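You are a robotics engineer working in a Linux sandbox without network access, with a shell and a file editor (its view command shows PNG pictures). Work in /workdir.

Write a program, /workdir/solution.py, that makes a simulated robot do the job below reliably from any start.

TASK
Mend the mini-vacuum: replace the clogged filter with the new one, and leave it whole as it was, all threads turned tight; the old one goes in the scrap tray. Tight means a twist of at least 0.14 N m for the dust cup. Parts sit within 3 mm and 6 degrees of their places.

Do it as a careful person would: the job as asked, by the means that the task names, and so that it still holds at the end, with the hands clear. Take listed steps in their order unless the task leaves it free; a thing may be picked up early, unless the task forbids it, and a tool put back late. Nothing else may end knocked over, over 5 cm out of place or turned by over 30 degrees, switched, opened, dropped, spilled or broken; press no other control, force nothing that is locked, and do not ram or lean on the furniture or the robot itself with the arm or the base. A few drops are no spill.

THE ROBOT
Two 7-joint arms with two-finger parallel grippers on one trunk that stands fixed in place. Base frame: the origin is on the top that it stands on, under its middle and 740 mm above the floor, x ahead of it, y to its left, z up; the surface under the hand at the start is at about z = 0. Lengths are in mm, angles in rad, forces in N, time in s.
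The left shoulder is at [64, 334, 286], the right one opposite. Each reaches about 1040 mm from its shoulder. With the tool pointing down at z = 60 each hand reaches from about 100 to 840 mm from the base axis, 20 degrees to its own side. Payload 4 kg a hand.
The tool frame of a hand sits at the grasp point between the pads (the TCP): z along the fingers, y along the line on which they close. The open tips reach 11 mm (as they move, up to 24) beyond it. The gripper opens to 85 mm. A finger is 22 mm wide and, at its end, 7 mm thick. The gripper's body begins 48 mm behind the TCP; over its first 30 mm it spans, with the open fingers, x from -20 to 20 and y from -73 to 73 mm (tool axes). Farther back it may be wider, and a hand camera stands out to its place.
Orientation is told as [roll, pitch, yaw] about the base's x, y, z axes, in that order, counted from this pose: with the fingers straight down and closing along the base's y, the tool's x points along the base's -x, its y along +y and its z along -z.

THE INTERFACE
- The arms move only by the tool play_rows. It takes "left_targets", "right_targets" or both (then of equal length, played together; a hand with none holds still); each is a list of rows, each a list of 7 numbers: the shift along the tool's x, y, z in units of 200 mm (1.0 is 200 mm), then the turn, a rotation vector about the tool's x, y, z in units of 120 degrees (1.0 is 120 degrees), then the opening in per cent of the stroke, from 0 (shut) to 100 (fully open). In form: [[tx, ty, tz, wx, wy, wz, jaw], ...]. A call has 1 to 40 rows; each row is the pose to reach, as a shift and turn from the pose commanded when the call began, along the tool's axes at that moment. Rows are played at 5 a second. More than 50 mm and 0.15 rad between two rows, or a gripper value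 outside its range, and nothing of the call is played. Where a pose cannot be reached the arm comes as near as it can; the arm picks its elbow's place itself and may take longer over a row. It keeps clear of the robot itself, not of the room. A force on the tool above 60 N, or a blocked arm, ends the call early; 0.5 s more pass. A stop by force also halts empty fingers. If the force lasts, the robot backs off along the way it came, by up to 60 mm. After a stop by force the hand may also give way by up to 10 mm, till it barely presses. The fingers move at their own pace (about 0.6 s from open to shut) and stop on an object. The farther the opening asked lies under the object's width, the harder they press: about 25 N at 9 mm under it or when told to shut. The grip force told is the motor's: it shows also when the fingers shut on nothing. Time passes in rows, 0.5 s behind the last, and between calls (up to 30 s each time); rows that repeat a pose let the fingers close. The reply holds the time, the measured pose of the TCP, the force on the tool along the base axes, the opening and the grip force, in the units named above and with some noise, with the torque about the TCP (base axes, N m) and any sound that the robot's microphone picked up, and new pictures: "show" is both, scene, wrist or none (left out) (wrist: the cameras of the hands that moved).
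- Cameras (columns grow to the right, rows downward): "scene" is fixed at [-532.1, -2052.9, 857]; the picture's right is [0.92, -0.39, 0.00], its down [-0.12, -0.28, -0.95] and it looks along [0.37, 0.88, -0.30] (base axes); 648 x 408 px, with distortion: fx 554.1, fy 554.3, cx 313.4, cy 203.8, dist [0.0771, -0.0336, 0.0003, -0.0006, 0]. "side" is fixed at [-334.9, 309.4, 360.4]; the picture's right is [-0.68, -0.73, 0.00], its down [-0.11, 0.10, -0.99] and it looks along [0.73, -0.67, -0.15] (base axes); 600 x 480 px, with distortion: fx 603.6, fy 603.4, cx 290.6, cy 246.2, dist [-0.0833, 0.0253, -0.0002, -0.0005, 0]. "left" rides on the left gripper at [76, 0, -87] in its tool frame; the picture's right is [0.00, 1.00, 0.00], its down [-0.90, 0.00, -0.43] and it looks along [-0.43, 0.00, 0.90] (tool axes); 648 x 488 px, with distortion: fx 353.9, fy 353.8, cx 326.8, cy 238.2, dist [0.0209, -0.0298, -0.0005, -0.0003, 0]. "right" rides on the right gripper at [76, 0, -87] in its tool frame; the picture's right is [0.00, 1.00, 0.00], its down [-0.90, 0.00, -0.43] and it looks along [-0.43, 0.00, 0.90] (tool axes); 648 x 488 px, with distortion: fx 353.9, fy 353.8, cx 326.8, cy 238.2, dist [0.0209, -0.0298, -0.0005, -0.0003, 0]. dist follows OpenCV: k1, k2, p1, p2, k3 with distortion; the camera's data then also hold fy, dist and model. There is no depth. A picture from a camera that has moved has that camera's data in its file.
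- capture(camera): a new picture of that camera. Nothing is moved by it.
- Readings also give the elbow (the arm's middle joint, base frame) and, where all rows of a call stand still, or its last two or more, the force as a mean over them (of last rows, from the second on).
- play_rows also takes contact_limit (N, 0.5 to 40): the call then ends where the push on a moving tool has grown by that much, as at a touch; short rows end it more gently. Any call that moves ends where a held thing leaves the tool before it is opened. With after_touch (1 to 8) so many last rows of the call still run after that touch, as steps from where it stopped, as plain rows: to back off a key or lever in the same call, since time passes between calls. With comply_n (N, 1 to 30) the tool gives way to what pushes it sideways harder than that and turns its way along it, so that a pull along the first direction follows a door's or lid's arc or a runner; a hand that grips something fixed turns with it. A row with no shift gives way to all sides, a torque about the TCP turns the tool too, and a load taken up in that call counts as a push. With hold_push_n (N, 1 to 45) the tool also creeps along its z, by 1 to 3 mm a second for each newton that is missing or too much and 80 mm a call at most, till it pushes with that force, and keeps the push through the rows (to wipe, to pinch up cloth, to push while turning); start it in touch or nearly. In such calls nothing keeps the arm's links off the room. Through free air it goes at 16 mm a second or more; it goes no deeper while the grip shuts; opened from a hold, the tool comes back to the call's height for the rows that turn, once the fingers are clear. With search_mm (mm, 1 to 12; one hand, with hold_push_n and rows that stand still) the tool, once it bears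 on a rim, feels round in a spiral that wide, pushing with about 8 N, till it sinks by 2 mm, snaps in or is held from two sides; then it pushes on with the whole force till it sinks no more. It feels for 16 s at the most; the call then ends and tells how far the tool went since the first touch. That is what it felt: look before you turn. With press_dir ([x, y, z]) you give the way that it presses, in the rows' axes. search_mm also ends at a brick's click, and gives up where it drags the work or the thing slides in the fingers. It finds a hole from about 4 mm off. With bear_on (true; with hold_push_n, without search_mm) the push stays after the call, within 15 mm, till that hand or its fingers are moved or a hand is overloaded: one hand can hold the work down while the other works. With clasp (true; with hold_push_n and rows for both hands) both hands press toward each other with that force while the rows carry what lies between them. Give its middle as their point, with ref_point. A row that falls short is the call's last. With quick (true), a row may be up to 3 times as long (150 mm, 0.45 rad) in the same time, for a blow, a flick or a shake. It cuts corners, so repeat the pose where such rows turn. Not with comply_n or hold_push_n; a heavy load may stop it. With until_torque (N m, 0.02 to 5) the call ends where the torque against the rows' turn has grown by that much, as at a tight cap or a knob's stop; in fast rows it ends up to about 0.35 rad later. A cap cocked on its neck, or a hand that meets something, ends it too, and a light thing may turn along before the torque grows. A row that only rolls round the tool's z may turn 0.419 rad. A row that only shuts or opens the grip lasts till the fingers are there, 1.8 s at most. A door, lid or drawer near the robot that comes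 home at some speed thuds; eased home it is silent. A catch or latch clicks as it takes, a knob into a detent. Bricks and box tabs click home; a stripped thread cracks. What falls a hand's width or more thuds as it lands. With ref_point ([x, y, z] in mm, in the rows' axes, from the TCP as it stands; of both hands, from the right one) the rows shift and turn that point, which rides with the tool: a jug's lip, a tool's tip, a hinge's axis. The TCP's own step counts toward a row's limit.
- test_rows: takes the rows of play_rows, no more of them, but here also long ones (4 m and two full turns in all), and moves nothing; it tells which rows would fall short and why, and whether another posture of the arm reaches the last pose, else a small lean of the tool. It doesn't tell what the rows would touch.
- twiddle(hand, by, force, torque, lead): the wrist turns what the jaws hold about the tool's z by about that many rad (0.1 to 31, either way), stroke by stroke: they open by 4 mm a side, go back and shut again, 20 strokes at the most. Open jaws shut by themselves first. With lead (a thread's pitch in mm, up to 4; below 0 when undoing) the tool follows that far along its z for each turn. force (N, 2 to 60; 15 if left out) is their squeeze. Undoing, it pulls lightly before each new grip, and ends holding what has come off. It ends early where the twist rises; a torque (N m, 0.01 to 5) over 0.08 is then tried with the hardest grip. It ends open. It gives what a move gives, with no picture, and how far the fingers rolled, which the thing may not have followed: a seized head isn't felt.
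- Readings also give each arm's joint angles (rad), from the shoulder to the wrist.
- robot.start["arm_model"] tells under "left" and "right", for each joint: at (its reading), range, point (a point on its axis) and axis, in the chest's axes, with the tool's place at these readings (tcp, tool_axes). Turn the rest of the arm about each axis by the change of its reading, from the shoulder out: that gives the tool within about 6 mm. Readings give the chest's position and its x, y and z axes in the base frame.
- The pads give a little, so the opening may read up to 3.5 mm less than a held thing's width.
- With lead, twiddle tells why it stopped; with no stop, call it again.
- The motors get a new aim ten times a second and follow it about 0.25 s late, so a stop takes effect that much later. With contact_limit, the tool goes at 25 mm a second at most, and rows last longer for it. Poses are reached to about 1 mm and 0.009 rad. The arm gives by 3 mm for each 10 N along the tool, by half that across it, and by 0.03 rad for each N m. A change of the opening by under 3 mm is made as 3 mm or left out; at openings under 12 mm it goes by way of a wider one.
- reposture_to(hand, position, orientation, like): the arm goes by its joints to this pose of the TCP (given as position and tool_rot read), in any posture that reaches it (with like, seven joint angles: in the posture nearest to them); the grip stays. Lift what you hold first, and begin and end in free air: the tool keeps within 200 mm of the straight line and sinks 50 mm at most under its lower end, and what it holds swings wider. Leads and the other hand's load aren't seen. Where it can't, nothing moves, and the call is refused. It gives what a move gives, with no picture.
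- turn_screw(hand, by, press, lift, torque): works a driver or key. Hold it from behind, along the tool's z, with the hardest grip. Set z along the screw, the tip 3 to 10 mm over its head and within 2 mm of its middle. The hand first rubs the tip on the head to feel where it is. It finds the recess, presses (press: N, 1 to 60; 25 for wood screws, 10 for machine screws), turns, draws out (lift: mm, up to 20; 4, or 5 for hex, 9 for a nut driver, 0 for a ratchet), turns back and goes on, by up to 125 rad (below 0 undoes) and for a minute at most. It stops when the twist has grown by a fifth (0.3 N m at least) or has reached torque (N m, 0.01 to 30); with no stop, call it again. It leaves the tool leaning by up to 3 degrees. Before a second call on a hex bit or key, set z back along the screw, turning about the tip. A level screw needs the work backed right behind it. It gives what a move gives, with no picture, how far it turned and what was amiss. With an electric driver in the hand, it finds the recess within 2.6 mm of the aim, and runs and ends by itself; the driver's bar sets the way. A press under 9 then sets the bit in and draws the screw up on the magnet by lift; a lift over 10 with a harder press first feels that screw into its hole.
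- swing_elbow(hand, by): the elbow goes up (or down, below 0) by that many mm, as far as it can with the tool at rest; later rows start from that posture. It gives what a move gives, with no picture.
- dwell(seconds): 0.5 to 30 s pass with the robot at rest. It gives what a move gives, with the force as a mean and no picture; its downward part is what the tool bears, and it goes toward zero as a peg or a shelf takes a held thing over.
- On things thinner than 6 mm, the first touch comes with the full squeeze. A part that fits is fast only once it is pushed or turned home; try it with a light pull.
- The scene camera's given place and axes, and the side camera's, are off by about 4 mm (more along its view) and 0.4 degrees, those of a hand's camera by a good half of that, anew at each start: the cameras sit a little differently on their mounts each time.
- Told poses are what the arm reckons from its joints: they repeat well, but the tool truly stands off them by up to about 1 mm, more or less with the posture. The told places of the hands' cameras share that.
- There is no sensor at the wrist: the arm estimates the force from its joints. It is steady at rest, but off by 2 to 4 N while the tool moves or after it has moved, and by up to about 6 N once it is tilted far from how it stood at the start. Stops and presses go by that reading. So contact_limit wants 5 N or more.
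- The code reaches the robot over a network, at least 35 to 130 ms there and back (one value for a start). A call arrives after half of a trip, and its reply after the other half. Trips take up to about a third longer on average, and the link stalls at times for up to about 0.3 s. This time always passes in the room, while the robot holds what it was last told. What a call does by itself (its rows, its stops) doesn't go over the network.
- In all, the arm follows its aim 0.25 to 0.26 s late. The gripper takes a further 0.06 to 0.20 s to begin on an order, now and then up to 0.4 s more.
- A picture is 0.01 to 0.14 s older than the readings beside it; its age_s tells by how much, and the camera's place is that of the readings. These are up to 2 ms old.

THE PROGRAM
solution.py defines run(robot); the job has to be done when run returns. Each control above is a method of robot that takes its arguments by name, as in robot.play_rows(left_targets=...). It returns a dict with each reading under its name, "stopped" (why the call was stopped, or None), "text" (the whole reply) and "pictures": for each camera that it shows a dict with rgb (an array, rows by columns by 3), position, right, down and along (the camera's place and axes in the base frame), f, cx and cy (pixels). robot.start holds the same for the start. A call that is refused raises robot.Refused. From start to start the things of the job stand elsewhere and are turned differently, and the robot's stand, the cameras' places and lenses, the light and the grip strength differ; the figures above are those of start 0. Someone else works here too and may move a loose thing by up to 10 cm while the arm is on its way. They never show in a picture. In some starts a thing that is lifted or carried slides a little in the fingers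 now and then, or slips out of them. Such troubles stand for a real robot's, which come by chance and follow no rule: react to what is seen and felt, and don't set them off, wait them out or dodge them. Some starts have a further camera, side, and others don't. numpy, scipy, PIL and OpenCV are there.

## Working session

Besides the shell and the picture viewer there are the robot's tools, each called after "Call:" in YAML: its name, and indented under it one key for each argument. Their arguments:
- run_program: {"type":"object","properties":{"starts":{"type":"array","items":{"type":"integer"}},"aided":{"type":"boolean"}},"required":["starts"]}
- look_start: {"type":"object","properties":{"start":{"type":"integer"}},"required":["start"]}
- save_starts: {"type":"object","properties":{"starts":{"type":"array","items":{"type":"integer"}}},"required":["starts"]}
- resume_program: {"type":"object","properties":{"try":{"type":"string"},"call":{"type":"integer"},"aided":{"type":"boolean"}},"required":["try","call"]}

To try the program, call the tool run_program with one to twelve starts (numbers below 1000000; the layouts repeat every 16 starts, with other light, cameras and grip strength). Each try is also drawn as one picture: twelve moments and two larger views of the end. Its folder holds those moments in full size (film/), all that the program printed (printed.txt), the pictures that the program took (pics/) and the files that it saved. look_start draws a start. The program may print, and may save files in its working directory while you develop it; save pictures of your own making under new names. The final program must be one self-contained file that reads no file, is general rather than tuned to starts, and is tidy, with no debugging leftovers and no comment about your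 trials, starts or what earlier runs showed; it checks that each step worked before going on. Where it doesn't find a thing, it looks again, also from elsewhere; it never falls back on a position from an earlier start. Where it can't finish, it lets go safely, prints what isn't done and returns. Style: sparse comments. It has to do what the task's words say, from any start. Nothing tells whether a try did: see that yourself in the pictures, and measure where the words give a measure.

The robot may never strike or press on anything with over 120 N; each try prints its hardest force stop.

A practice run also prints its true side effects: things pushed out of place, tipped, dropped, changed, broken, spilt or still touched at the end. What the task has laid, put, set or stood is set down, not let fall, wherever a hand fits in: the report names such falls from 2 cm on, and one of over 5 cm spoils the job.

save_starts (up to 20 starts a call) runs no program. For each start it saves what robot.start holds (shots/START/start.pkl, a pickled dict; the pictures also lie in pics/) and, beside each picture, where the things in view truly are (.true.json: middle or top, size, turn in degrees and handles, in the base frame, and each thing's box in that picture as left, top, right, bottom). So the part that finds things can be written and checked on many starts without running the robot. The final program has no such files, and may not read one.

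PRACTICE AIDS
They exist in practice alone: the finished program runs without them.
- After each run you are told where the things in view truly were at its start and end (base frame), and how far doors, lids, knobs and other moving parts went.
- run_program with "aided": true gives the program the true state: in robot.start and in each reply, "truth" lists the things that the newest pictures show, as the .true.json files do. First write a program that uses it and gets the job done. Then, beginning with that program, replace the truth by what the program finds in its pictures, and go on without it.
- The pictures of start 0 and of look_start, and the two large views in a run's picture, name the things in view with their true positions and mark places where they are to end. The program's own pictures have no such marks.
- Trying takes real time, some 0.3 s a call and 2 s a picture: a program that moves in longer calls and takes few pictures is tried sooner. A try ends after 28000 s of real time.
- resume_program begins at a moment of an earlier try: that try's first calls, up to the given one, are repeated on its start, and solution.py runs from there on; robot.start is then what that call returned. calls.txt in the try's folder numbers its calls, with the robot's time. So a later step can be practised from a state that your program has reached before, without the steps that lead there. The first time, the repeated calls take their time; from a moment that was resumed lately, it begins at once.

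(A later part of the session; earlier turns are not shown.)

```bash
cd /workdir && ls && wc -l src/*.py && cat src/core.py
```

```text
build.sh
ex.py
lib0.py
pics
runs
shots
solution.py
src
start0
tools
view
  278 src/core.py
   87 src/dev.py
   99 src/eyes.py
  510 src/job.py
   80 src/parts.py
  190 src/plan.py
  259 src/sight.py
   24 src/truth_eyes.py
 1527 total
"""Replace the filter of the mini-vacuum.

The left hand keeps the motor unit from spinning, the right hand does the rest and looks with its camera.
A pose is (x, y, z, yaw, tilt): the jaws always close level, and a positive tilt swings the fingers toward yaw.
"""
from dataclasses import dataclass

import cv2
import numpy as np
from scipy.optimize import least_squares
from scipy.spatial.transform import Rotation

DEG = np.pi / 180
UP = np.array([0.0, 0.0, 1.0])
LEVEL = np.eye(3)[:2]
DOWNWARD = np.diag([-1.0, 1.0, -1.0])
UPPER_ARM, FOREARM, WRIST = 421.0, 314.0, 309.5
GATE = 85.0


class Trouble(Exception):
    """A step did not work."""


class Stranded(Trouble):
    """Trying again would not help."""


def wrap(angle):
    return (angle + np.pi) % (2 * np.pi) - np.pi


def unit(v):
    return v / np.maximum(np.linalg.norm(v, axis=-1, keepdims=True), 1e-9)


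def dot(a, b):
    return (a * b).sum(-1)


def level(angles):
    return np.stack([np.cos(angles), np.sin(angles), 0 * angles], -1)


def axes(pose):
    """Tool axes of poses, as columns."""
    c, s = np.cos(pose[..., 3]), np.sin(pose[..., 3])
    ct, st = np.cos(pose[..., 4]), np.sin(pose[..., 4])
    return np.stack([np.stack([-ct * c, -ct * s, -st], -1), np.stack([-s, c, 0 * s], -1),
                     np.stack([st * c, st * s, -ct], -1)], -1)


def shifted(pose, by):
    return pose + np.r_[by, 0, 0]


def raised(pose, by):
    return shifted(pose, by * UP)


def cylinder(foot, radius, height, axis=UP):
    def distance(p):
        along = (p - foot) @ axis
        across = np.sqrt(np.maximum(dot(p - foot, p - foot) - along ** 2, 0))
        return np.maximum(across - radius, np.maximum(along - height, -along))
    return distance


def block(middle, size, yaw=0.0, ramp=False, hollow=False):
    """A box on the table; a ramp rises along its x, a hollow one is only its walls."""
    c, s = np.cos(yaw), np.sin(yaw)

    def distance(p):
        dx, dy = p[..., 0] - middle[0], p[..., 1] - middle[1]
        x, y = c * dx + s * dy, c * dy - s * dx
        side = np.maximum(abs(x) - size[0] / 2, abs(y) - size[1] / 2)
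        gap = np.maximum(np.maximum(side, -side - 4) if hollow else side, p[..., 2] - size[2])
        if ramp:
            gap = np.maximum(gap, (p[..., 2] * size[0] - (x + size[0] / 2) * size[2]) / np.hypot(size[0], size[2]))
        return gap
    return distance


def balls(centres, radii):
    def distance(p):
        square = dot(p, p)[..., None] - 2 * p @ centres.T + dot(centres, centres)
        return (np.sqrt(np.maximum(square, 0)) - radii).min(-1)
    return distance


def fingertip(opening):
    return np.interp(opening, [0, 26, 56, 70, 85], [24, 23.5, 21, 17, 11])


def hand_balls(opening):
    """The gripper with its camera and wrist as balls (x, y, z, radius) in the tool frame."""
    half, tip = opening / 2, fingertip(opening)
    shape = [(0, 0, -85, 37), (50, 0, -102, 20), (-38, 0, -100, 25), (58, 0, -150, 26)]
    shape += [(x, 0, z, 16) for x in (73, 90) for z in (-91, -106)]
    shape += [(0, 0, z, 38) for z in (-115, -145, -175)] + [(0, 0, z, 44) for z in (-215, -260, -305)]
    for side in (-1, 1):
        shape += [(x, side * (half + 6), tip - back, 7.5) for x in (-5, 5) for back in (7, 18, 29)]
        shape += [(0, side * (half + 14), tip - 47, 19), (0, side * (half / 2 + 36), tip - 72, 19),
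                  (0, side * (half / 4 + 45), -80, 19), (56, side * 23, -150, 26), (22, side * 23, -150, 26)]
    return np.array(shape, float)


class Hand:
    """One arm: its readings, its reach and its moves."""

    def __init__(self, robot, side):
        self.robot, self.side = robot, side
        start = robot.start
        base = np.array(start["arm_model"][side]["point"][0]) + start["chest position"]
        self.shoulder = np.array([base[0], base[1], start["chest position"][2]])
        self.read(start)
        self.jaw = self.opening

    def read(self, reply, aim=None):
        """Take in a reply; aim is the pose commanded, if the call got there."""
        position = np.array(reply[self.side + "_position"], float)
        self.rotation = Rotation.from_euler("xyz", reply[self.side + "_tool_rot"]).as_matrix() @ DOWNWARD
        _, y, z = self.rotation.T
        yaw = np.arctan2(-y[0], y[1])
        self.pose = self.unwound(np.r_[position, yaw, np.arctan2(z[0] * np.cos(yaw) + z[1] * np.sin(yaw), -z[2])])
        self.opening = reply[self.side + "_opening"]
        self.aim = self.pose.copy() if aim is None else aim.copy()
        self.aim_rotation = self.rotation if aim is None else axes(aim)

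    def posture(self, pose):
        """Elbow, wrist and the wrist's three angles, with the elbow up."""
        tool = axes(pose)
        wrist = pose[..., :3] - WRIST * tool[..., 2]
        reach = wrist - self.shoulder
        span = np.linalg.norm(reach, axis=-1)
        out = unit(reach * [1, 1, 0])
        rise = np.arcsin(reach[..., 2] / span) + np.arccos(
            np.clip((UPPER_ARM ** 2 + span ** 2 - FOREARM ** 2) / (2 * UPPER_ARM * span), -1, 1))
        elbow = self.shoulder + UPPER_ARM * (np.cos(rise)[..., None] * out + np.sin(rise)[..., None] * UP)
        fore, level = unit(wrist - elbow), np.cross(UP, out)
        hinge = unit(np.cross(fore, tool[..., 2]) + 0.02 * level)
        bent_over = pose[..., 4] < -1 if self.side == "left" else dot(hinge, level) < 0
        hinge = hinge * np.where(bent_over, -1, 1)[..., None]
        swivel = np.arccos(np.clip(dot(hinge, level), -1, 1))
        bend = np.arccos(np.clip(dot(fore, tool[..., 2]), -1, 1))
        roll = np.arctan2(dot(np.cross(hinge, tool[..., 1]), tool[..., 2]), -dot(hinge, tool[..., 1]))
        rough = pose[..., 3] - np.arctan2(out[..., 1], out[..., 0]) - np.pi
        return elbow, wrist, swivel, bend, rough + wrap(roll - rough)

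    def unwound(self, poses):
        """The same poses with the yaw that the last joint reaches them at."""
        poses = np.array(poses, float)
        roll = self.posture(poses)[4]
        poses[..., 3] += wrap(roll) - roll
        return poses

    def strain(self, poses):
        """How awkward poses are for the arm; infinite where it cannot take them."""
        _, wrist, swivel, bend, roll = self.posture(poses)
        span = np.linalg.norm(wrist - self.shoulder, axis=-1)
        cost = 0.1 * roll ** 2 + np.maximum(abs(roll) - 2, 0) * 3 + np.maximum(285 - span, 0) / 25
        if self.side == "right":
            cost += swivel ** 2 * np.where(bend < 0.6, 2, 0.5)
        return np.where((span > 254) & (span < 715) & (bend < 1.95) & (abs(roll) < 2.85), cost, np.inf)

    def body(self, poses, opening, load=None):
        """Centres and radii of the balls that make up forearm, hand and load."""
        shape = hand_balls(opening)
        if load is not None:
            shape = np.vstack([shape, load])
        centres = poses[..., None, :3] + shape[:, :3] @ np.swapaxes(axes(poses), -1, -2)
        elbow, wrist = self.posture(poses)[:2]
        links = [wrist + (elbow - wrist) * share for share in (0.2, 0.4, 0.6, 0.8, 1.0)]
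        return np.concatenate([centres, np.stack(links, -2)], -2), np.r_[shape[:, 3], [48] * len(links)]

    def rows(self, poses, jaw):
        turns = Rotation.from_matrix(self.aim_rotation.T @ axes(poses)).as_rotvec()
        for before, turn in zip(turns, turns[1:]):
            if np.linalg.norm(turn - before) > np.pi:
                turn -= 2 * np.pi * unit(turn)
        shifts = (poses[:, :3] - self.aim[:3]) @ self.aim_rotation / 200
        return np.c_[shifts, turns / (120 * DEG), np.full(len(poses), min(jaw / 0.85, 100))].tolist()

    def holds(self):
        return self.opening > 8

    def play(self, poses, jaw=None, **options):
        """Play poses as rows; returns why they were cut short, or None."""
        self.jaw = self.jaw if jaw is None else jaw
        while len(poses):
            batch = poses[:40]
            reply = self.robot.play_rows(**{self.side + "_targets": self.rows(batch, self.jaw)}, **options)
            stop = reply["stopped"] or ("out of reach" if "out of reach" in reply["text"] else None)
            self.read(reply, None if stop or "hold_push_n" in options else batch[-1])
            if stop and not ("left the tool" in stop and self.holds()):
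                return stop
            done = np.linalg.norm((batch - self.pose) * [1, 1, 1, 200, 200], axis=1).argmin() + 1 if stop else 40
            poses = poses[done:]
        return None

    def steps(self, pose, step=30.0, turn=0.13, rest=0):
        change = pose - self.aim
        count = int(max(1, np.ceil(np.linalg.norm(change[:3]) / step), np.ceil(np.hypot(*change[3:]) / turn)))
        return self.aim + np.r_[np.arange(1, count + 1) / count, np.ones(rest)][:, None] * change

    def move(self, pose, step=30.0, turn=0.13, rest=0, **options):
        return self.play(self.steps(pose, step, turn, rest), **options)

    def trim(self, pose, within=0.8):
        """In free air, take out the error that is left at a pose."""
        if np.linalg.norm(self.pose[:2] - pose[:2]) > within:
            middle = (self.pose + self.aim) / 2
            self.aim = np.r_[middle[:3], self.aim[3:]]
            self.move(pose, rest=1)

    def grip(self, jaw):
        self.play(self.aim[None], jaw)
        return self.opening

    def call(self, name, **arguments):
        reply = getattr(self.robot, name)(hand=self.side, **arguments)
        self.read(reply)
        return reply

    def can_follow(self, poses):
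        some = poses[np.unique(np.linspace(0, len(poses) - 1, 40).round().astype(int))]
        reply = self.robot.test_rows(**{self.side + "_targets": self.rows(some, self.jaw)})
        return "fall short" not in reply["text"]

    def line(self, a, b):
        """Poses from a to b, swinging round the arm's own base."""
        ends = np.array([a, b], float)
        reach = ends[:, :2] - self.shoulder[:2]
        ends[:, 0], ends[:, 1] = np.hypot(*reach.T), np.arctan2(reach[:, 1], reach[:, 0])
        change = ends[1] - ends[0]
        length = np.linalg.norm([change[0], change[1] * ends[:, 0].max(), change[2]])
        count = int(max(1, np.ceil(length / 28), np.ceil(np.hypot(*change[3:]) / 0.13)))
        poses = ends[0] + np.arange(1, count + 1)[:, None] / count * change
        poses[:, :2] = self.shoulder[:2] + poses[:, :1] * np.c_[np.cos(poses[:, 1]), np.sin(poses[:, 1])]
        return poses


def clearance(hand, poses, opening, solids, load=None):
    """Least distance from the arm at each pose to the solids and the table."""
    centres, radii = hand.body(poses, opening, load)
    least = (centres[..., 2] - radii).min(-1) + 3
    for solid in solids:
        least = np.minimum(least, (solid(centres) - radii).min(-1))
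    return least


def routes(hand, goal, solids, load=None):
    """Clear ways for the hand to a pose, low and short ones first."""
    start = hand.aim
    opening = max(hand.jaw, hand.opening)
    at_ends = clearance(hand, np.array([start, goal]), opening, solids, load) - 1.5
    ways = [[]] if np.linalg.norm((goal - start)[:2]) < 80 or min(start[2], goal[2]) > 190 else []
    for height in (190, 230, 270, 320, 370, 420):
        ups = []
        for end in (start, goal):
            rise, back = max(height - end[2], 0), -axes(end)[:, 2]
            ups.append([raised(end, rise)] + ([shifted(end, back * rise / back[2])] if 0.4 < back[2] < 0.99 else []))
        ways += [[a, b] for a in ups[0] for b in ups[1]]
    dice = np.random.default_rng(0)
    for _ in range(150):
        via = (start + goal) / 2 + dice.normal(size=5) * [90, 90, 0, 0.6, 0.2]
        via[2] = dice.uniform(250, 450)
        lift = dice.uniform(0, 1, 2) * np.maximum(via[2] - [start[2], goal[2]], 0)
        ways.append([raised(start, lift[0]), via, raised(goal, lift[1])])
    for margin in (25, 12):
        for way in ways:
            stops = [start] + way + [goal]
            poses = np.vstack([hand.line(a, b) for a, b in zip(stops, stops[1:]) if abs(a - b).max() > 1e-6] or [goal])
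            away = [np.linalg.norm(poses[:, :3] - end[:3], axis=1) for end in (start, goal)]
            need = np.minimum(margin, np.minimum(at_ends[0] + away[0] / 8, at_ends[1] + away[1] / 8))
            if np.isfinite(hand.strain(poses[away[0] > 20])).all() and (
                    clearance(hand, poses, opening, solids, load) >= need).all():
                yield poses
```

```bash
cd /workdir && cat src/job.py
```

```text
WORK_AREA = np.array([290.0, -250.0])
HOLD_HEIGHT, HOLD_TILT, HOLD_SHORT = 102.0, -78 * DEG, 7.0
THREAD = 2 * np.pi * TURNS
TORQUE = 0.25
LIGHT_GRIP = 32.5


class Job(Planner):
    def __init__(self, robot):
        super().__init__(robot)
        self.gate = self.gape = self.mishaps = 0
        self.held_look = self.waiting = self.left_gate = None

    # ---- moving

    def travel(self, hand, goal, then=None):
        """Go to a pose by a clear way, if the arm can, and can go on from there to a further pose."""
        load = self.held.load(*self.in_hand) if self.held and hand is self.right else None
        for _, poses in zip(range(5), routes(hand, goal, self.solids(hand), load)):
            if hand.can_follow(poses if then is None else np.vstack([poses, hand.line(goal, then)])):
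                if hand is self.right:
                    self.gate = 0
                stop = hand.play(poses)
                self.check_held()
                if stop:
                    raise Trouble(f"the {hand.side} arm was stopped on its way: {stop}")
                return True
        return False

    def go_above(self, poses, cost, sighting=False):
        """Go above the best of these poses that can be reached; for sighting, so that the camera sees past the load."""
        cost = cost.copy()
        for _ in range(8):
            if not np.isfinite(cost).any():
                break
            best = poses[np.argmin(cost)]
            gate = shifted(best, GATE * UP + sighting * (30 - 40 * best[4]) * level(best[3]))
            if self.travel(self.right, gate, then=best):
                self.gate = gate[2]
                return best
            cost += 2 * np.exp(-np.linalg.norm((poses - best) / [30, 30, 30, 0.4, 0.2], axis=1))
            cost[(poses == best).all(1)] = np.inf
        raise Trouble("there is no clear way for the right hand")

    def rise(self):
        if self.right.aim[2] < self.gate - 1:
            self.right.move(raised(self.right.aim, self.gate - self.right.aim[2]), step=12)
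        self.check_held()

    def check_held(self):
        if self.held and not self.right.holds():
            self.lose_held()

    def lose_held(self):
        part, self.held = self.held, None
        part.place, part.foot = None, self.right.pose[:3]
        raise Trouble(f"the {part.name} slipped out of the fingers")

    # ---- looking

    def overview(self, centre):
        """Views of a place from high up and from four sides."""
        hand, views = self.right, []
        reach = centre - hand.shoulder[:2]
        yaws = np.arctan2(reach[1], reach[0]) + np.array([40, 130, 220, 310]) * DEG
        poses = hand.unwound(np.c_[np.r_[centre, 380] - 80 * level(yaws), yaws, np.zeros(4)])
        hand.jaw = hand.jaw if self.held else 85
        for pose in poses[::-1 if hand.posture(hand.aim)[4] > 0 else 1]:
            if self.travel(hand, pose):
                views.append(self.eyes.shot())
        return self.eyes.develop(views) if len(views) > 1 else []

    def rounds(self, centre):
        """Overviews of a place, then of the places round it."""
        for shift in ((0, 0), (0, -130), (0, 130), (130, 0), (-100, 0)):
            views = self.overview(centre + shift)
            if views:
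                yield centre + shift, views

    def survey(self):
        cup, eyes = self.cup, self.eyes
        for centre, views in self.rounds(WORK_AREA):
            cup.foot = search(views, cup.look, grid(centre, 250, 5, cup.seat), UP)[0]
            if cup.foot is not None and eyes.calibrate(views, cup) > 0.42:
                break
        else:
            raise Trouble("the vacuum is not to be seen")
        self.stand = cup.foot[:2]
        if np.linalg.norm(self.stand - centre) > 120:
            centre, views = self.stand, self.overview(self.stand) or views
        self.settle(cup, cup.foot, UP)
        close = []
        for roll in (1.6, -0.5, -2.6):
            self.go_above(*self.wound(roll))
            close.append(eyes.look())
        eyes.calibrate(views + close, cup)
        self.stand, eyes.table_views = cup.foot[:2], views
        for part in (cup, self.shroud, self.sleeve, self.old):
            self.settle(part, np.r_[self.stand, part.seat], UP)
        self.tray = eyes.find_tray(views, centre)
        if self.tray is None:
            self.seek_tray()
        if not self.find(self.new, views, centre):
            self.seek(self.new)

    def seek_tray(self):
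        for centre, views in self.rounds(self.stand):
            self.tray = self.eyes.find_tray(views, centre)
            if self.tray is not None:
                return
        raise Trouble("the scrap tray is not to be seen")

    def find(self, part, views, centre):
        """Search views for a part, however it has come to rest."""
        screens, found = self.things([part]), []
        for feet, ups in self.resting(part, centre):
            found.append(search(views, part.look, feet, ups, part.length / 2, screens))
            if part.foot is None and found[0][2] > 0.62:
                break
        else:
            found.append(search(views, part.look, *self.perching(part), part.length / 2, screens, free=True))
        foot, axis, score = max(found, key=lambda placement: placement[2])
        if 0.25 < score < 0.62:
            askew = fit(views, part.look, foot, axis, 6 * np.eye(3), 0.25 * across(axis), foot + part.length / 2 * axis, screens)
            if askew[2] > score + 0.1:
                foot, axis, score = askew
        if score > 0.42:
            self.settle(part, foot, axis)
        return score > 0.42

    def seek(self, part):
        last = self.stand if part.foot is None else part.foot[:2]
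        for centre, views in self.rounds(self.stand + np.clip((last - self.stand) / 2, -60, 60)):
            tray = self.eyes.find_tray(views, centre)
            self.tray = self.tray if tray is None else tray
            if self.find(part, views, centre):
                return
        raise Stranded(f"the {part.name} is not to be seen")

    def locate(self, part, views, height=0.0):
        """Make sure that a part is about where it is believed to be, to within this height, and note just where."""
        shifts = np.diag([6, 6, height]) if height else 6 * LEVEL
        turns = [0.12 * UP] if abs(part.axis[2]) < 0.9 else []
        foot, axis, score = fit(views, part.look, part.foot, part.axis, shifts, turns, part.middle, self.things([part]))
        if score < 0.4:
            part.place = None
            raise Trouble(f"the {part.name} is not where it was")
        self.settle(part, foot, axis)

    def watch_held(self, settled=False):
        """See how the part sits in the fingers."""
        part, view = self.held, self.eyes.look()
        self.in_hand, score = self.eyes.in_hand(view, self.held_look, self.in_hand, settled)
        if score < 0.3 and self.right.jaw:
            self.lose_held()
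        part.foot, part.axis = view.tcp + view.tool @ self.in_hand[0], view.tool @ self.in_hand[1]
        return view

    def sight_seat(self, view):
        """Where the held part's foot has to go, as the same view shows it: the sleeve follows the filter."""
        part = self.held
        if part is self.sleeve:
            self.locate(self.new, [view], 3)
            return np.r_[self.new.foot[:2], part.seat]
        foot, _, score = fit([view], MOTOR_LOOK, np.r_[self.stand, 0], UP, np.diag([4, 4, 3]), screens=self.things(motor=False))
        return np.r_[foot[:2] if score > 0.3 else self.stand, part.seat]

    # ---- the left hand

    def ready_left(self):
        """Bend the left wrist over, so that it can grip from the side with its camera on top."""
        left = self.left
        if not self.travel(left, left.unwound([440, 230, 450, 165 * DEG, -30 * DEG])):
            raise Trouble("the left arm cannot get out of the way")
        self.waiting = left.unwound([530, 190, 440, 160 * DEG, HOLD_TILT])
        turn = Rotation.from_matrix(axes(self.waiting) @ DOWNWARD).as_euler("xyz")
        left.call("reposture_to", position=self.waiting[:3].tolist(), orientation=turn.tolist(),
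                  like=[0.25, 0.1, 0.0, 2.2, 0.2, -0.8, 0.0])

    def hold_motor(self):
        if self.left_gate is not None:
            return
        left = self.left
        poses = left.unwound(spread(np.r_[self.stand, HOLD_HEIGHT], np.arange(40, 125, 5) * DEG, [HOLD_TILT]))
        ahead = axes(poses)[:, :, 2]
        poses[:, :3] -= HOLD_SHORT * ahead
        gates = poses - np.c_[40 * ahead - 45 * UP, np.zeros((len(poses), 2))]
        solids = self.solids(left, [part for part in self.parts if part.place == STAND], other_arm=False, motor=False)
        room = np.min([clearance(left, poses + share * (gates - poses), 85, solids) for share in (0, 0.5, 1)], 0)
        cost = left.strain(poses) + np.exp(-room / 8) + (poses[:, 3] - 70 * DEG) ** 2
        for best in np.argsort(cost)[:4]:
            if room[best] > -2 and self.travel(left, gates[best], then=poses[best]):
                break
        else:
            raise Trouble("the left hand cannot get at the motor unit")
        self.left_gate = gates[best]
        if left.move(poses[best], step=5, rest=1, contact_limit=10):
            raise Trouble("the left hand met something beside the motor unit")
        left.trim(poses[best])
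        if abs(left.grip(0) - 55) > 4:
            raise Trouble("the left hand has not got hold of the motor unit")

    def release_motor(self):
        if self.left_gate is not None:
            gate, self.left_gate = self.left_gate, None
            self.left.grip(85)
            self.left.move(gate, step=15)
            self.travel(self.left, self.waiting)

    # ---- the right hand

    def grasp(self, part, plan):
        right = self.right
        right.jaw = self.gape = part.gape
        for _ in range(4):
            pose = self.go_above(*plan())
            middle, axis = part.middle, part.axis
            self.locate(part, [self.eyes.look()])
            if np.linalg.norm(part.middle - middle) < 5 and part.axis @ axis > 0.997:
                break
        else:
            raise Trouble(f"the {part.name} does not stay put")
        pose = shifted(pose, part.middle - middle)
        if right.move(raised(pose, 42), step=5, contact_limit=10) or right.move(pose, step=5, contact_limit=8):
            raise Trouble(f"the fingers met something beside the {part.name}")
        # Foam squashes unless the filter is inside it.
        soft = part is self.sleeve and part.place != STAND
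        if abs(right.grip(LIGHT_GRIP if soft else 0) - 2 * part.radius) > 5:
            part.place = None
            raise Trouble(f"the fingers missed the {part.name}")
        foot, axis = (part.foot - right.pose[:3]) @ right.rotation, part.axis @ right.rotation
        self.in_hand = np.array([foot[0], self.eyes.off_centre, foot[2]]), unit(axis * [1, 0, 1])
        self.held, self.held_look = part, sleeve_look((1, 0.93)) if soft else part.look
        part.place, part.spin = HAND, part.spin - right.pose[3]

    def comes_free(self):
        stop = self.right.move(raised(self.right.aim, 15), step=5, contact_limit=12)
        self.check_held()
        return not stop

    def lift(self):
        if not self.comes_free():
            name = self.held.name
            self.let_go()
            raise Trouble(f"the {name} is stuck")
        self.rise()
        self.watch_held()
        self.eyes.offsets.append(self.in_hand[0][1])

    def let_go(self):
        part, right = self.held, self.right
        part.spin += right.pose[3]
        foot, axis = right.pose[:3] + right.rotation @ self.in_hand[0], right.rotation @ self.in_hand[1]
        right.grip(part.gape)
        self.held = None
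        self.settle(part, foot, axis)
        self.rise()

    def lower(self, pose):
        """Set the held part down on the table or in the tray."""
        right = self.right
        if not right.move(raised(pose, 12), step=5, contact_limit=10):
            right.move(raised(pose, -2 if right.jaw else -8), step=2, contact_limit=6)
        self.check_held()
        return right.pose[2] - pose[2] < 9

    def insert(self, pose):
        """Lower the held part along the vacuum's axis into its seat."""
        part, right = self.held, self.right
        right.move(raised(pose, GATE), rest=1)
        clear = raised(pose, (NECK + 8 if part is self.new else 184) - part.seat)
        right.move(clear, step=5, rest=1, contact_limit=10)
        right.trim(clear)
        if right.jaw:
            return self.slip_over(pose)
        right.move(raised(pose, -6), step=3, contact_limit=6)
        self.check_held()
        if right.pose[2] - pose[2] > 2.5:
            right.play(np.array([right.aim] * 2), hold_push_n=8, search_mm=4)
            self.check_held()
        return right.pose[2] - pose[2] < 3.5

    def slip_over(self, pose):
        """The lightly held sleeve gives way in the fingers if it lands on the filter's cap, so look part way down."""
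        right, before = self.right, self.in_hand
        poses = right.steps(raised(pose, 40), step=2)
        poses[:-2, :3] += min(self.mishaps, 2) * level(np.arange(len(poses) - 2) * 1.6)
        right.play(poses, contact_limit=6)
        self.watch_held()
        if np.linalg.norm(self.in_hand[0] - before[0]) > 5:
            return False
        right.move(raised(pose, -1), step=4, contact_limit=6)
        return right.pose[2] - pose[2] < 10

    def put(self, place):
        part = self.held
        planned = self.go_above(*self.placings(part, place, self.in_hand), sighting=place == STAND)
        foot, axis = planned[:3] + axes(planned) @ self.in_hand[0], axes(planned) @ self.in_hand[1]
        lean, spot = slant(self.in_hand) - planned[4], (foot + part.length / 2 * axis) * [1, 1, 0]
        view = self.watch_held()
        if place == STAND:
            foot = self.sight_seat(view)
        elif place == TRAY:
            self.tray = self.eyes.check_tray(view, self.tray, part.solids())
            if self.tray is None:
                raise Trouble("the scrap tray is not where it was")
        pose = carrying(foot[None], planned[3:4], self.in_hand, lean)[0]
        if place == STAND:
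            if tip_height(pose, self.right.opening) < NECK - 1 or not self.insert(pose):
                raise Trouble(f"the {part.name} does not go home")
        elif not ((place == TRAY or self.eyes.still_bare(view, spot, part.radius + 2, part.solids())) and self.lower(pose)):
            self.taken_spots.append(cylinder(spot, 20, 60))
            raise Trouble(f"something is in the way of the {part.name}")
        self.let_go()
        part.foot, part.axis = foot, axis if abs(axis[2]) < 0.9 else np.sign(axis[2]) * UP
        self.locate(part, [self.eyes.look()], 9 if place == STAND and part is not self.cup else 0)

    def set_aside(self):
        self.rise()
        self.put(TABLE if abs(slant(self.in_hand)) < 55 * DEG else FLAT)

    def advance(self, part, place):
        """Take a part to a place; one that has fallen over is first stood up, or laid so that it can be."""
        if part.axis[2] < 0.6 and place != TRAY:
            place = TABLE
        if np.isinf(self.choose_grasp(part, place)[1]).all():
            place = TABLE if part.axis[2] > 0.6 else FLAT
        self.grasp(part, lambda: self.choose_grasp(part, place))
        self.lift()
        self.put(place)

    def recover(self, trouble):
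        """After a mishap, get the right hand clear; gives up after many."""
        self.mishaps += 1
        if isinstance(trouble, Stranded) or self.mishaps > 10:
            raise trouble
        print(f"Trying again: {trouble}.")
        if not self.held and self.gate:
            self.right.grip(self.gape)
        try:
            self.rise()
        except Trouble as further:
            self.recover(further)

    def arrange(self, *goals):
        """Bring parts to their places in this order, going back to any that turns out not to be there."""
        for _ in range(len(goals) + 20):
            try:
                if self.tray is None:
                    self.seek_tray()
                if self.held:
                    self.set_aside()
                self.release_motor()
                left = [(part, place) for part, place in goals if part.place != place]
                if not left:
                    return
                part, place = left[0]
                if part.place is None:
                    self.seek(part)
                else:
                    self.advance(part, place)
            except Trouble as trouble:
                self.recover(trouble)
        raise Stranded("the parts do not stay where they are put")

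    # ---- the thread

    def wound(self, roll):
        """Poses on the cup in which the last joint stands near this angle."""
        poses, cost = self.grasps(self.cup)
        return poses, np.where(np.isinf(cost), np.inf, abs(self.right.posture(poses)[4] - roll))

    def take_cup(self, roll):
        """Hold the motor unit and grip the cup on it."""
        self.hold_motor()
        self.grasp(self.cup, lambda: self.wound(roll))
        axis, (foot, _) = self.cup.foot, self.in_hand
        self.watch_held(settled=True)
        self.eyes.offsets.append(self.in_hand[0][1])
        self.in_hand = np.array([foot[0], self.eyes.off_centre, foot[2]]), -UP
        self.cup.foot, self.cup.axis = axis, UP

    def twist(self, angle, pitch, **options):
        """Turn the held cup about its axis, stroke by stroke; returns the angle turned."""
        cup, right, way, turned = self.cup, self.right, np.sign(angle), 0.0

        def helix(by, pitch):
            angles = np.linspace(0, by, int(abs(by) / 0.3) + 2)[1:]
            feet = cup.foot + angles[:, None] * pitch / (2 * np.pi) * UP
            return carrying(feet, right.aim[3] + angles, self.in_hand)

        while abs(angle - turned) > DEG:
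            begin, room = right.aim[3], 2.7 - way * right.posture(right.aim)[4]
            if room < min(1, abs(angle - turned)):
                right.grip(68)
                right.play(helix(-way * min(5.4 - room, abs(angle - turned) + 1), 0))
                right.grip(0)
                cup.spin += begin - right.aim[3]
                continue
            stop = right.play(helix(way * min(room, abs(angle - turned)), pitch), **options)
            turned += right.aim[3] - begin
            cup.foot = cup.foot + (right.aim[3] - begin) * pitch / (2 * np.pi) * UP
            if stop:
                break
        return turned

    def unscrew(self):
        """Ends with the cup free in the right hand, or fallen from it."""
        cup, angle = self.cup, THREAD + 50 * DEG
        while True:
            try:
                self.take_cup(-2.6)
                angle = max(angle - self.twist(angle, PITCH), np.pi)
                cup.seat = CUP_SEAT + PITCH * TURNS
                if not self.comes_free():
                    self.let_go()
                    self.settle(cup, np.r_[self.stand, cup.seat], UP)
                    raise Trouble("the dust cup is still on its thread")
                self.rise()
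                self.watch_held()
                return
            except Trouble as trouble:
                self.recover(trouble)
                self.release_motor()
                if cup.place is None:
                    self.seek(cup)
                if cup.place != STAND:
                    return

    def screw_on(self):
        """Returns whether the thread ran its length and came tight."""
        cup, right = self.cup, self.right
        self.take_cup(-2.6)
        cup.foot = cup.foot - UP
        # Turning back first lets the thread's fixed length end with the nozzle pointing as it did.
        self.twist((THREAD - 2 * DEG - cup.spin - right.pose[3]) % (2 * np.pi), 0)
        turned = -self.twist(45 * DEG - THREAD, PITCH, until_torque=0.3)
        reply = right.call("twiddle", by=14, force=25, lead=PITCH, torque=TORQUE)
        turned += reply["fingers rolled"]
        self.let_go()
        cup.seat, cup.spin = CUP_SEAT, 0.0
        self.settle(cup, np.r_[self.stand, cup.seat], UP)
        return "rose to the torque" in (reply["stopped"] or "") and turned > THREAD - 90 * DEG

    def close_up(self):
        cup = self.cup
        while True:
            self.arrange((cup, STAND))
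            try:
                tight = self.screw_on()
                self.release_motor()
                views = self.overview(self.stand)
                self.locate(cup, views, 6)
                if tight and cup.place == STAND:
                    return views
                self.settle(cup, np.r_[self.stand, cup.seat], UP)
                self.recover(Trouble("the dust cup has not come down tight"))
                self.unscrew()
            except Trouble as trouble:
                self.recover(trouble)

    # ---- the job

    def mend(self):
        cup, shroud, sleeve, old, new = self.parts
        self.ready_left()
        self.survey()
        self.unscrew()
        self.arrange((cup, TABLE), (shroud, TABLE), (sleeve, TABLE), (old, TRAY))
        self.arrange((new, STAND), (sleeve, STAND), (shroud, STAND))
        views = self.close_up()
        try:
            self.locate(old, views)
        except Trouble as trouble:
            self.recover(trouble)
        self.arrange((old, TRAY))
        self.retire()

    def retire(self):
        """Leave both hands empty, open and clear."""
        for step in (lambda: self.held and self.set_aside(), lambda: self.held and self.put_down_anyhow(), self.clear_right,
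                     self.release_motor):
            try:
                step()
            except (Trouble, self.right.robot.Refused):
                pass

    def put_down_anyhow(self):
        self.right.move(raised(self.right.aim, 20 - self.right.aim[2]), step=4, contact_limit=6)
        self.let_go()

    def clear_right(self):
        if self.gate:
            self.right.grip(self.gape)
        self.gate = 330
        self.rise()


def run(robot):
    job = Job(robot)
    try:
        job.mend()
        print("Done: the new filter is in, the dust cup is tight and the old filter is in the scrap tray.")
    except (Trouble, robot.Refused) as trouble:
        job.retire()
        print(f"Not finished, because {trouble}.")
        for part in job.parts:
            print(f"The {part.name} is at: {part.place or 'unknown'}.")
```

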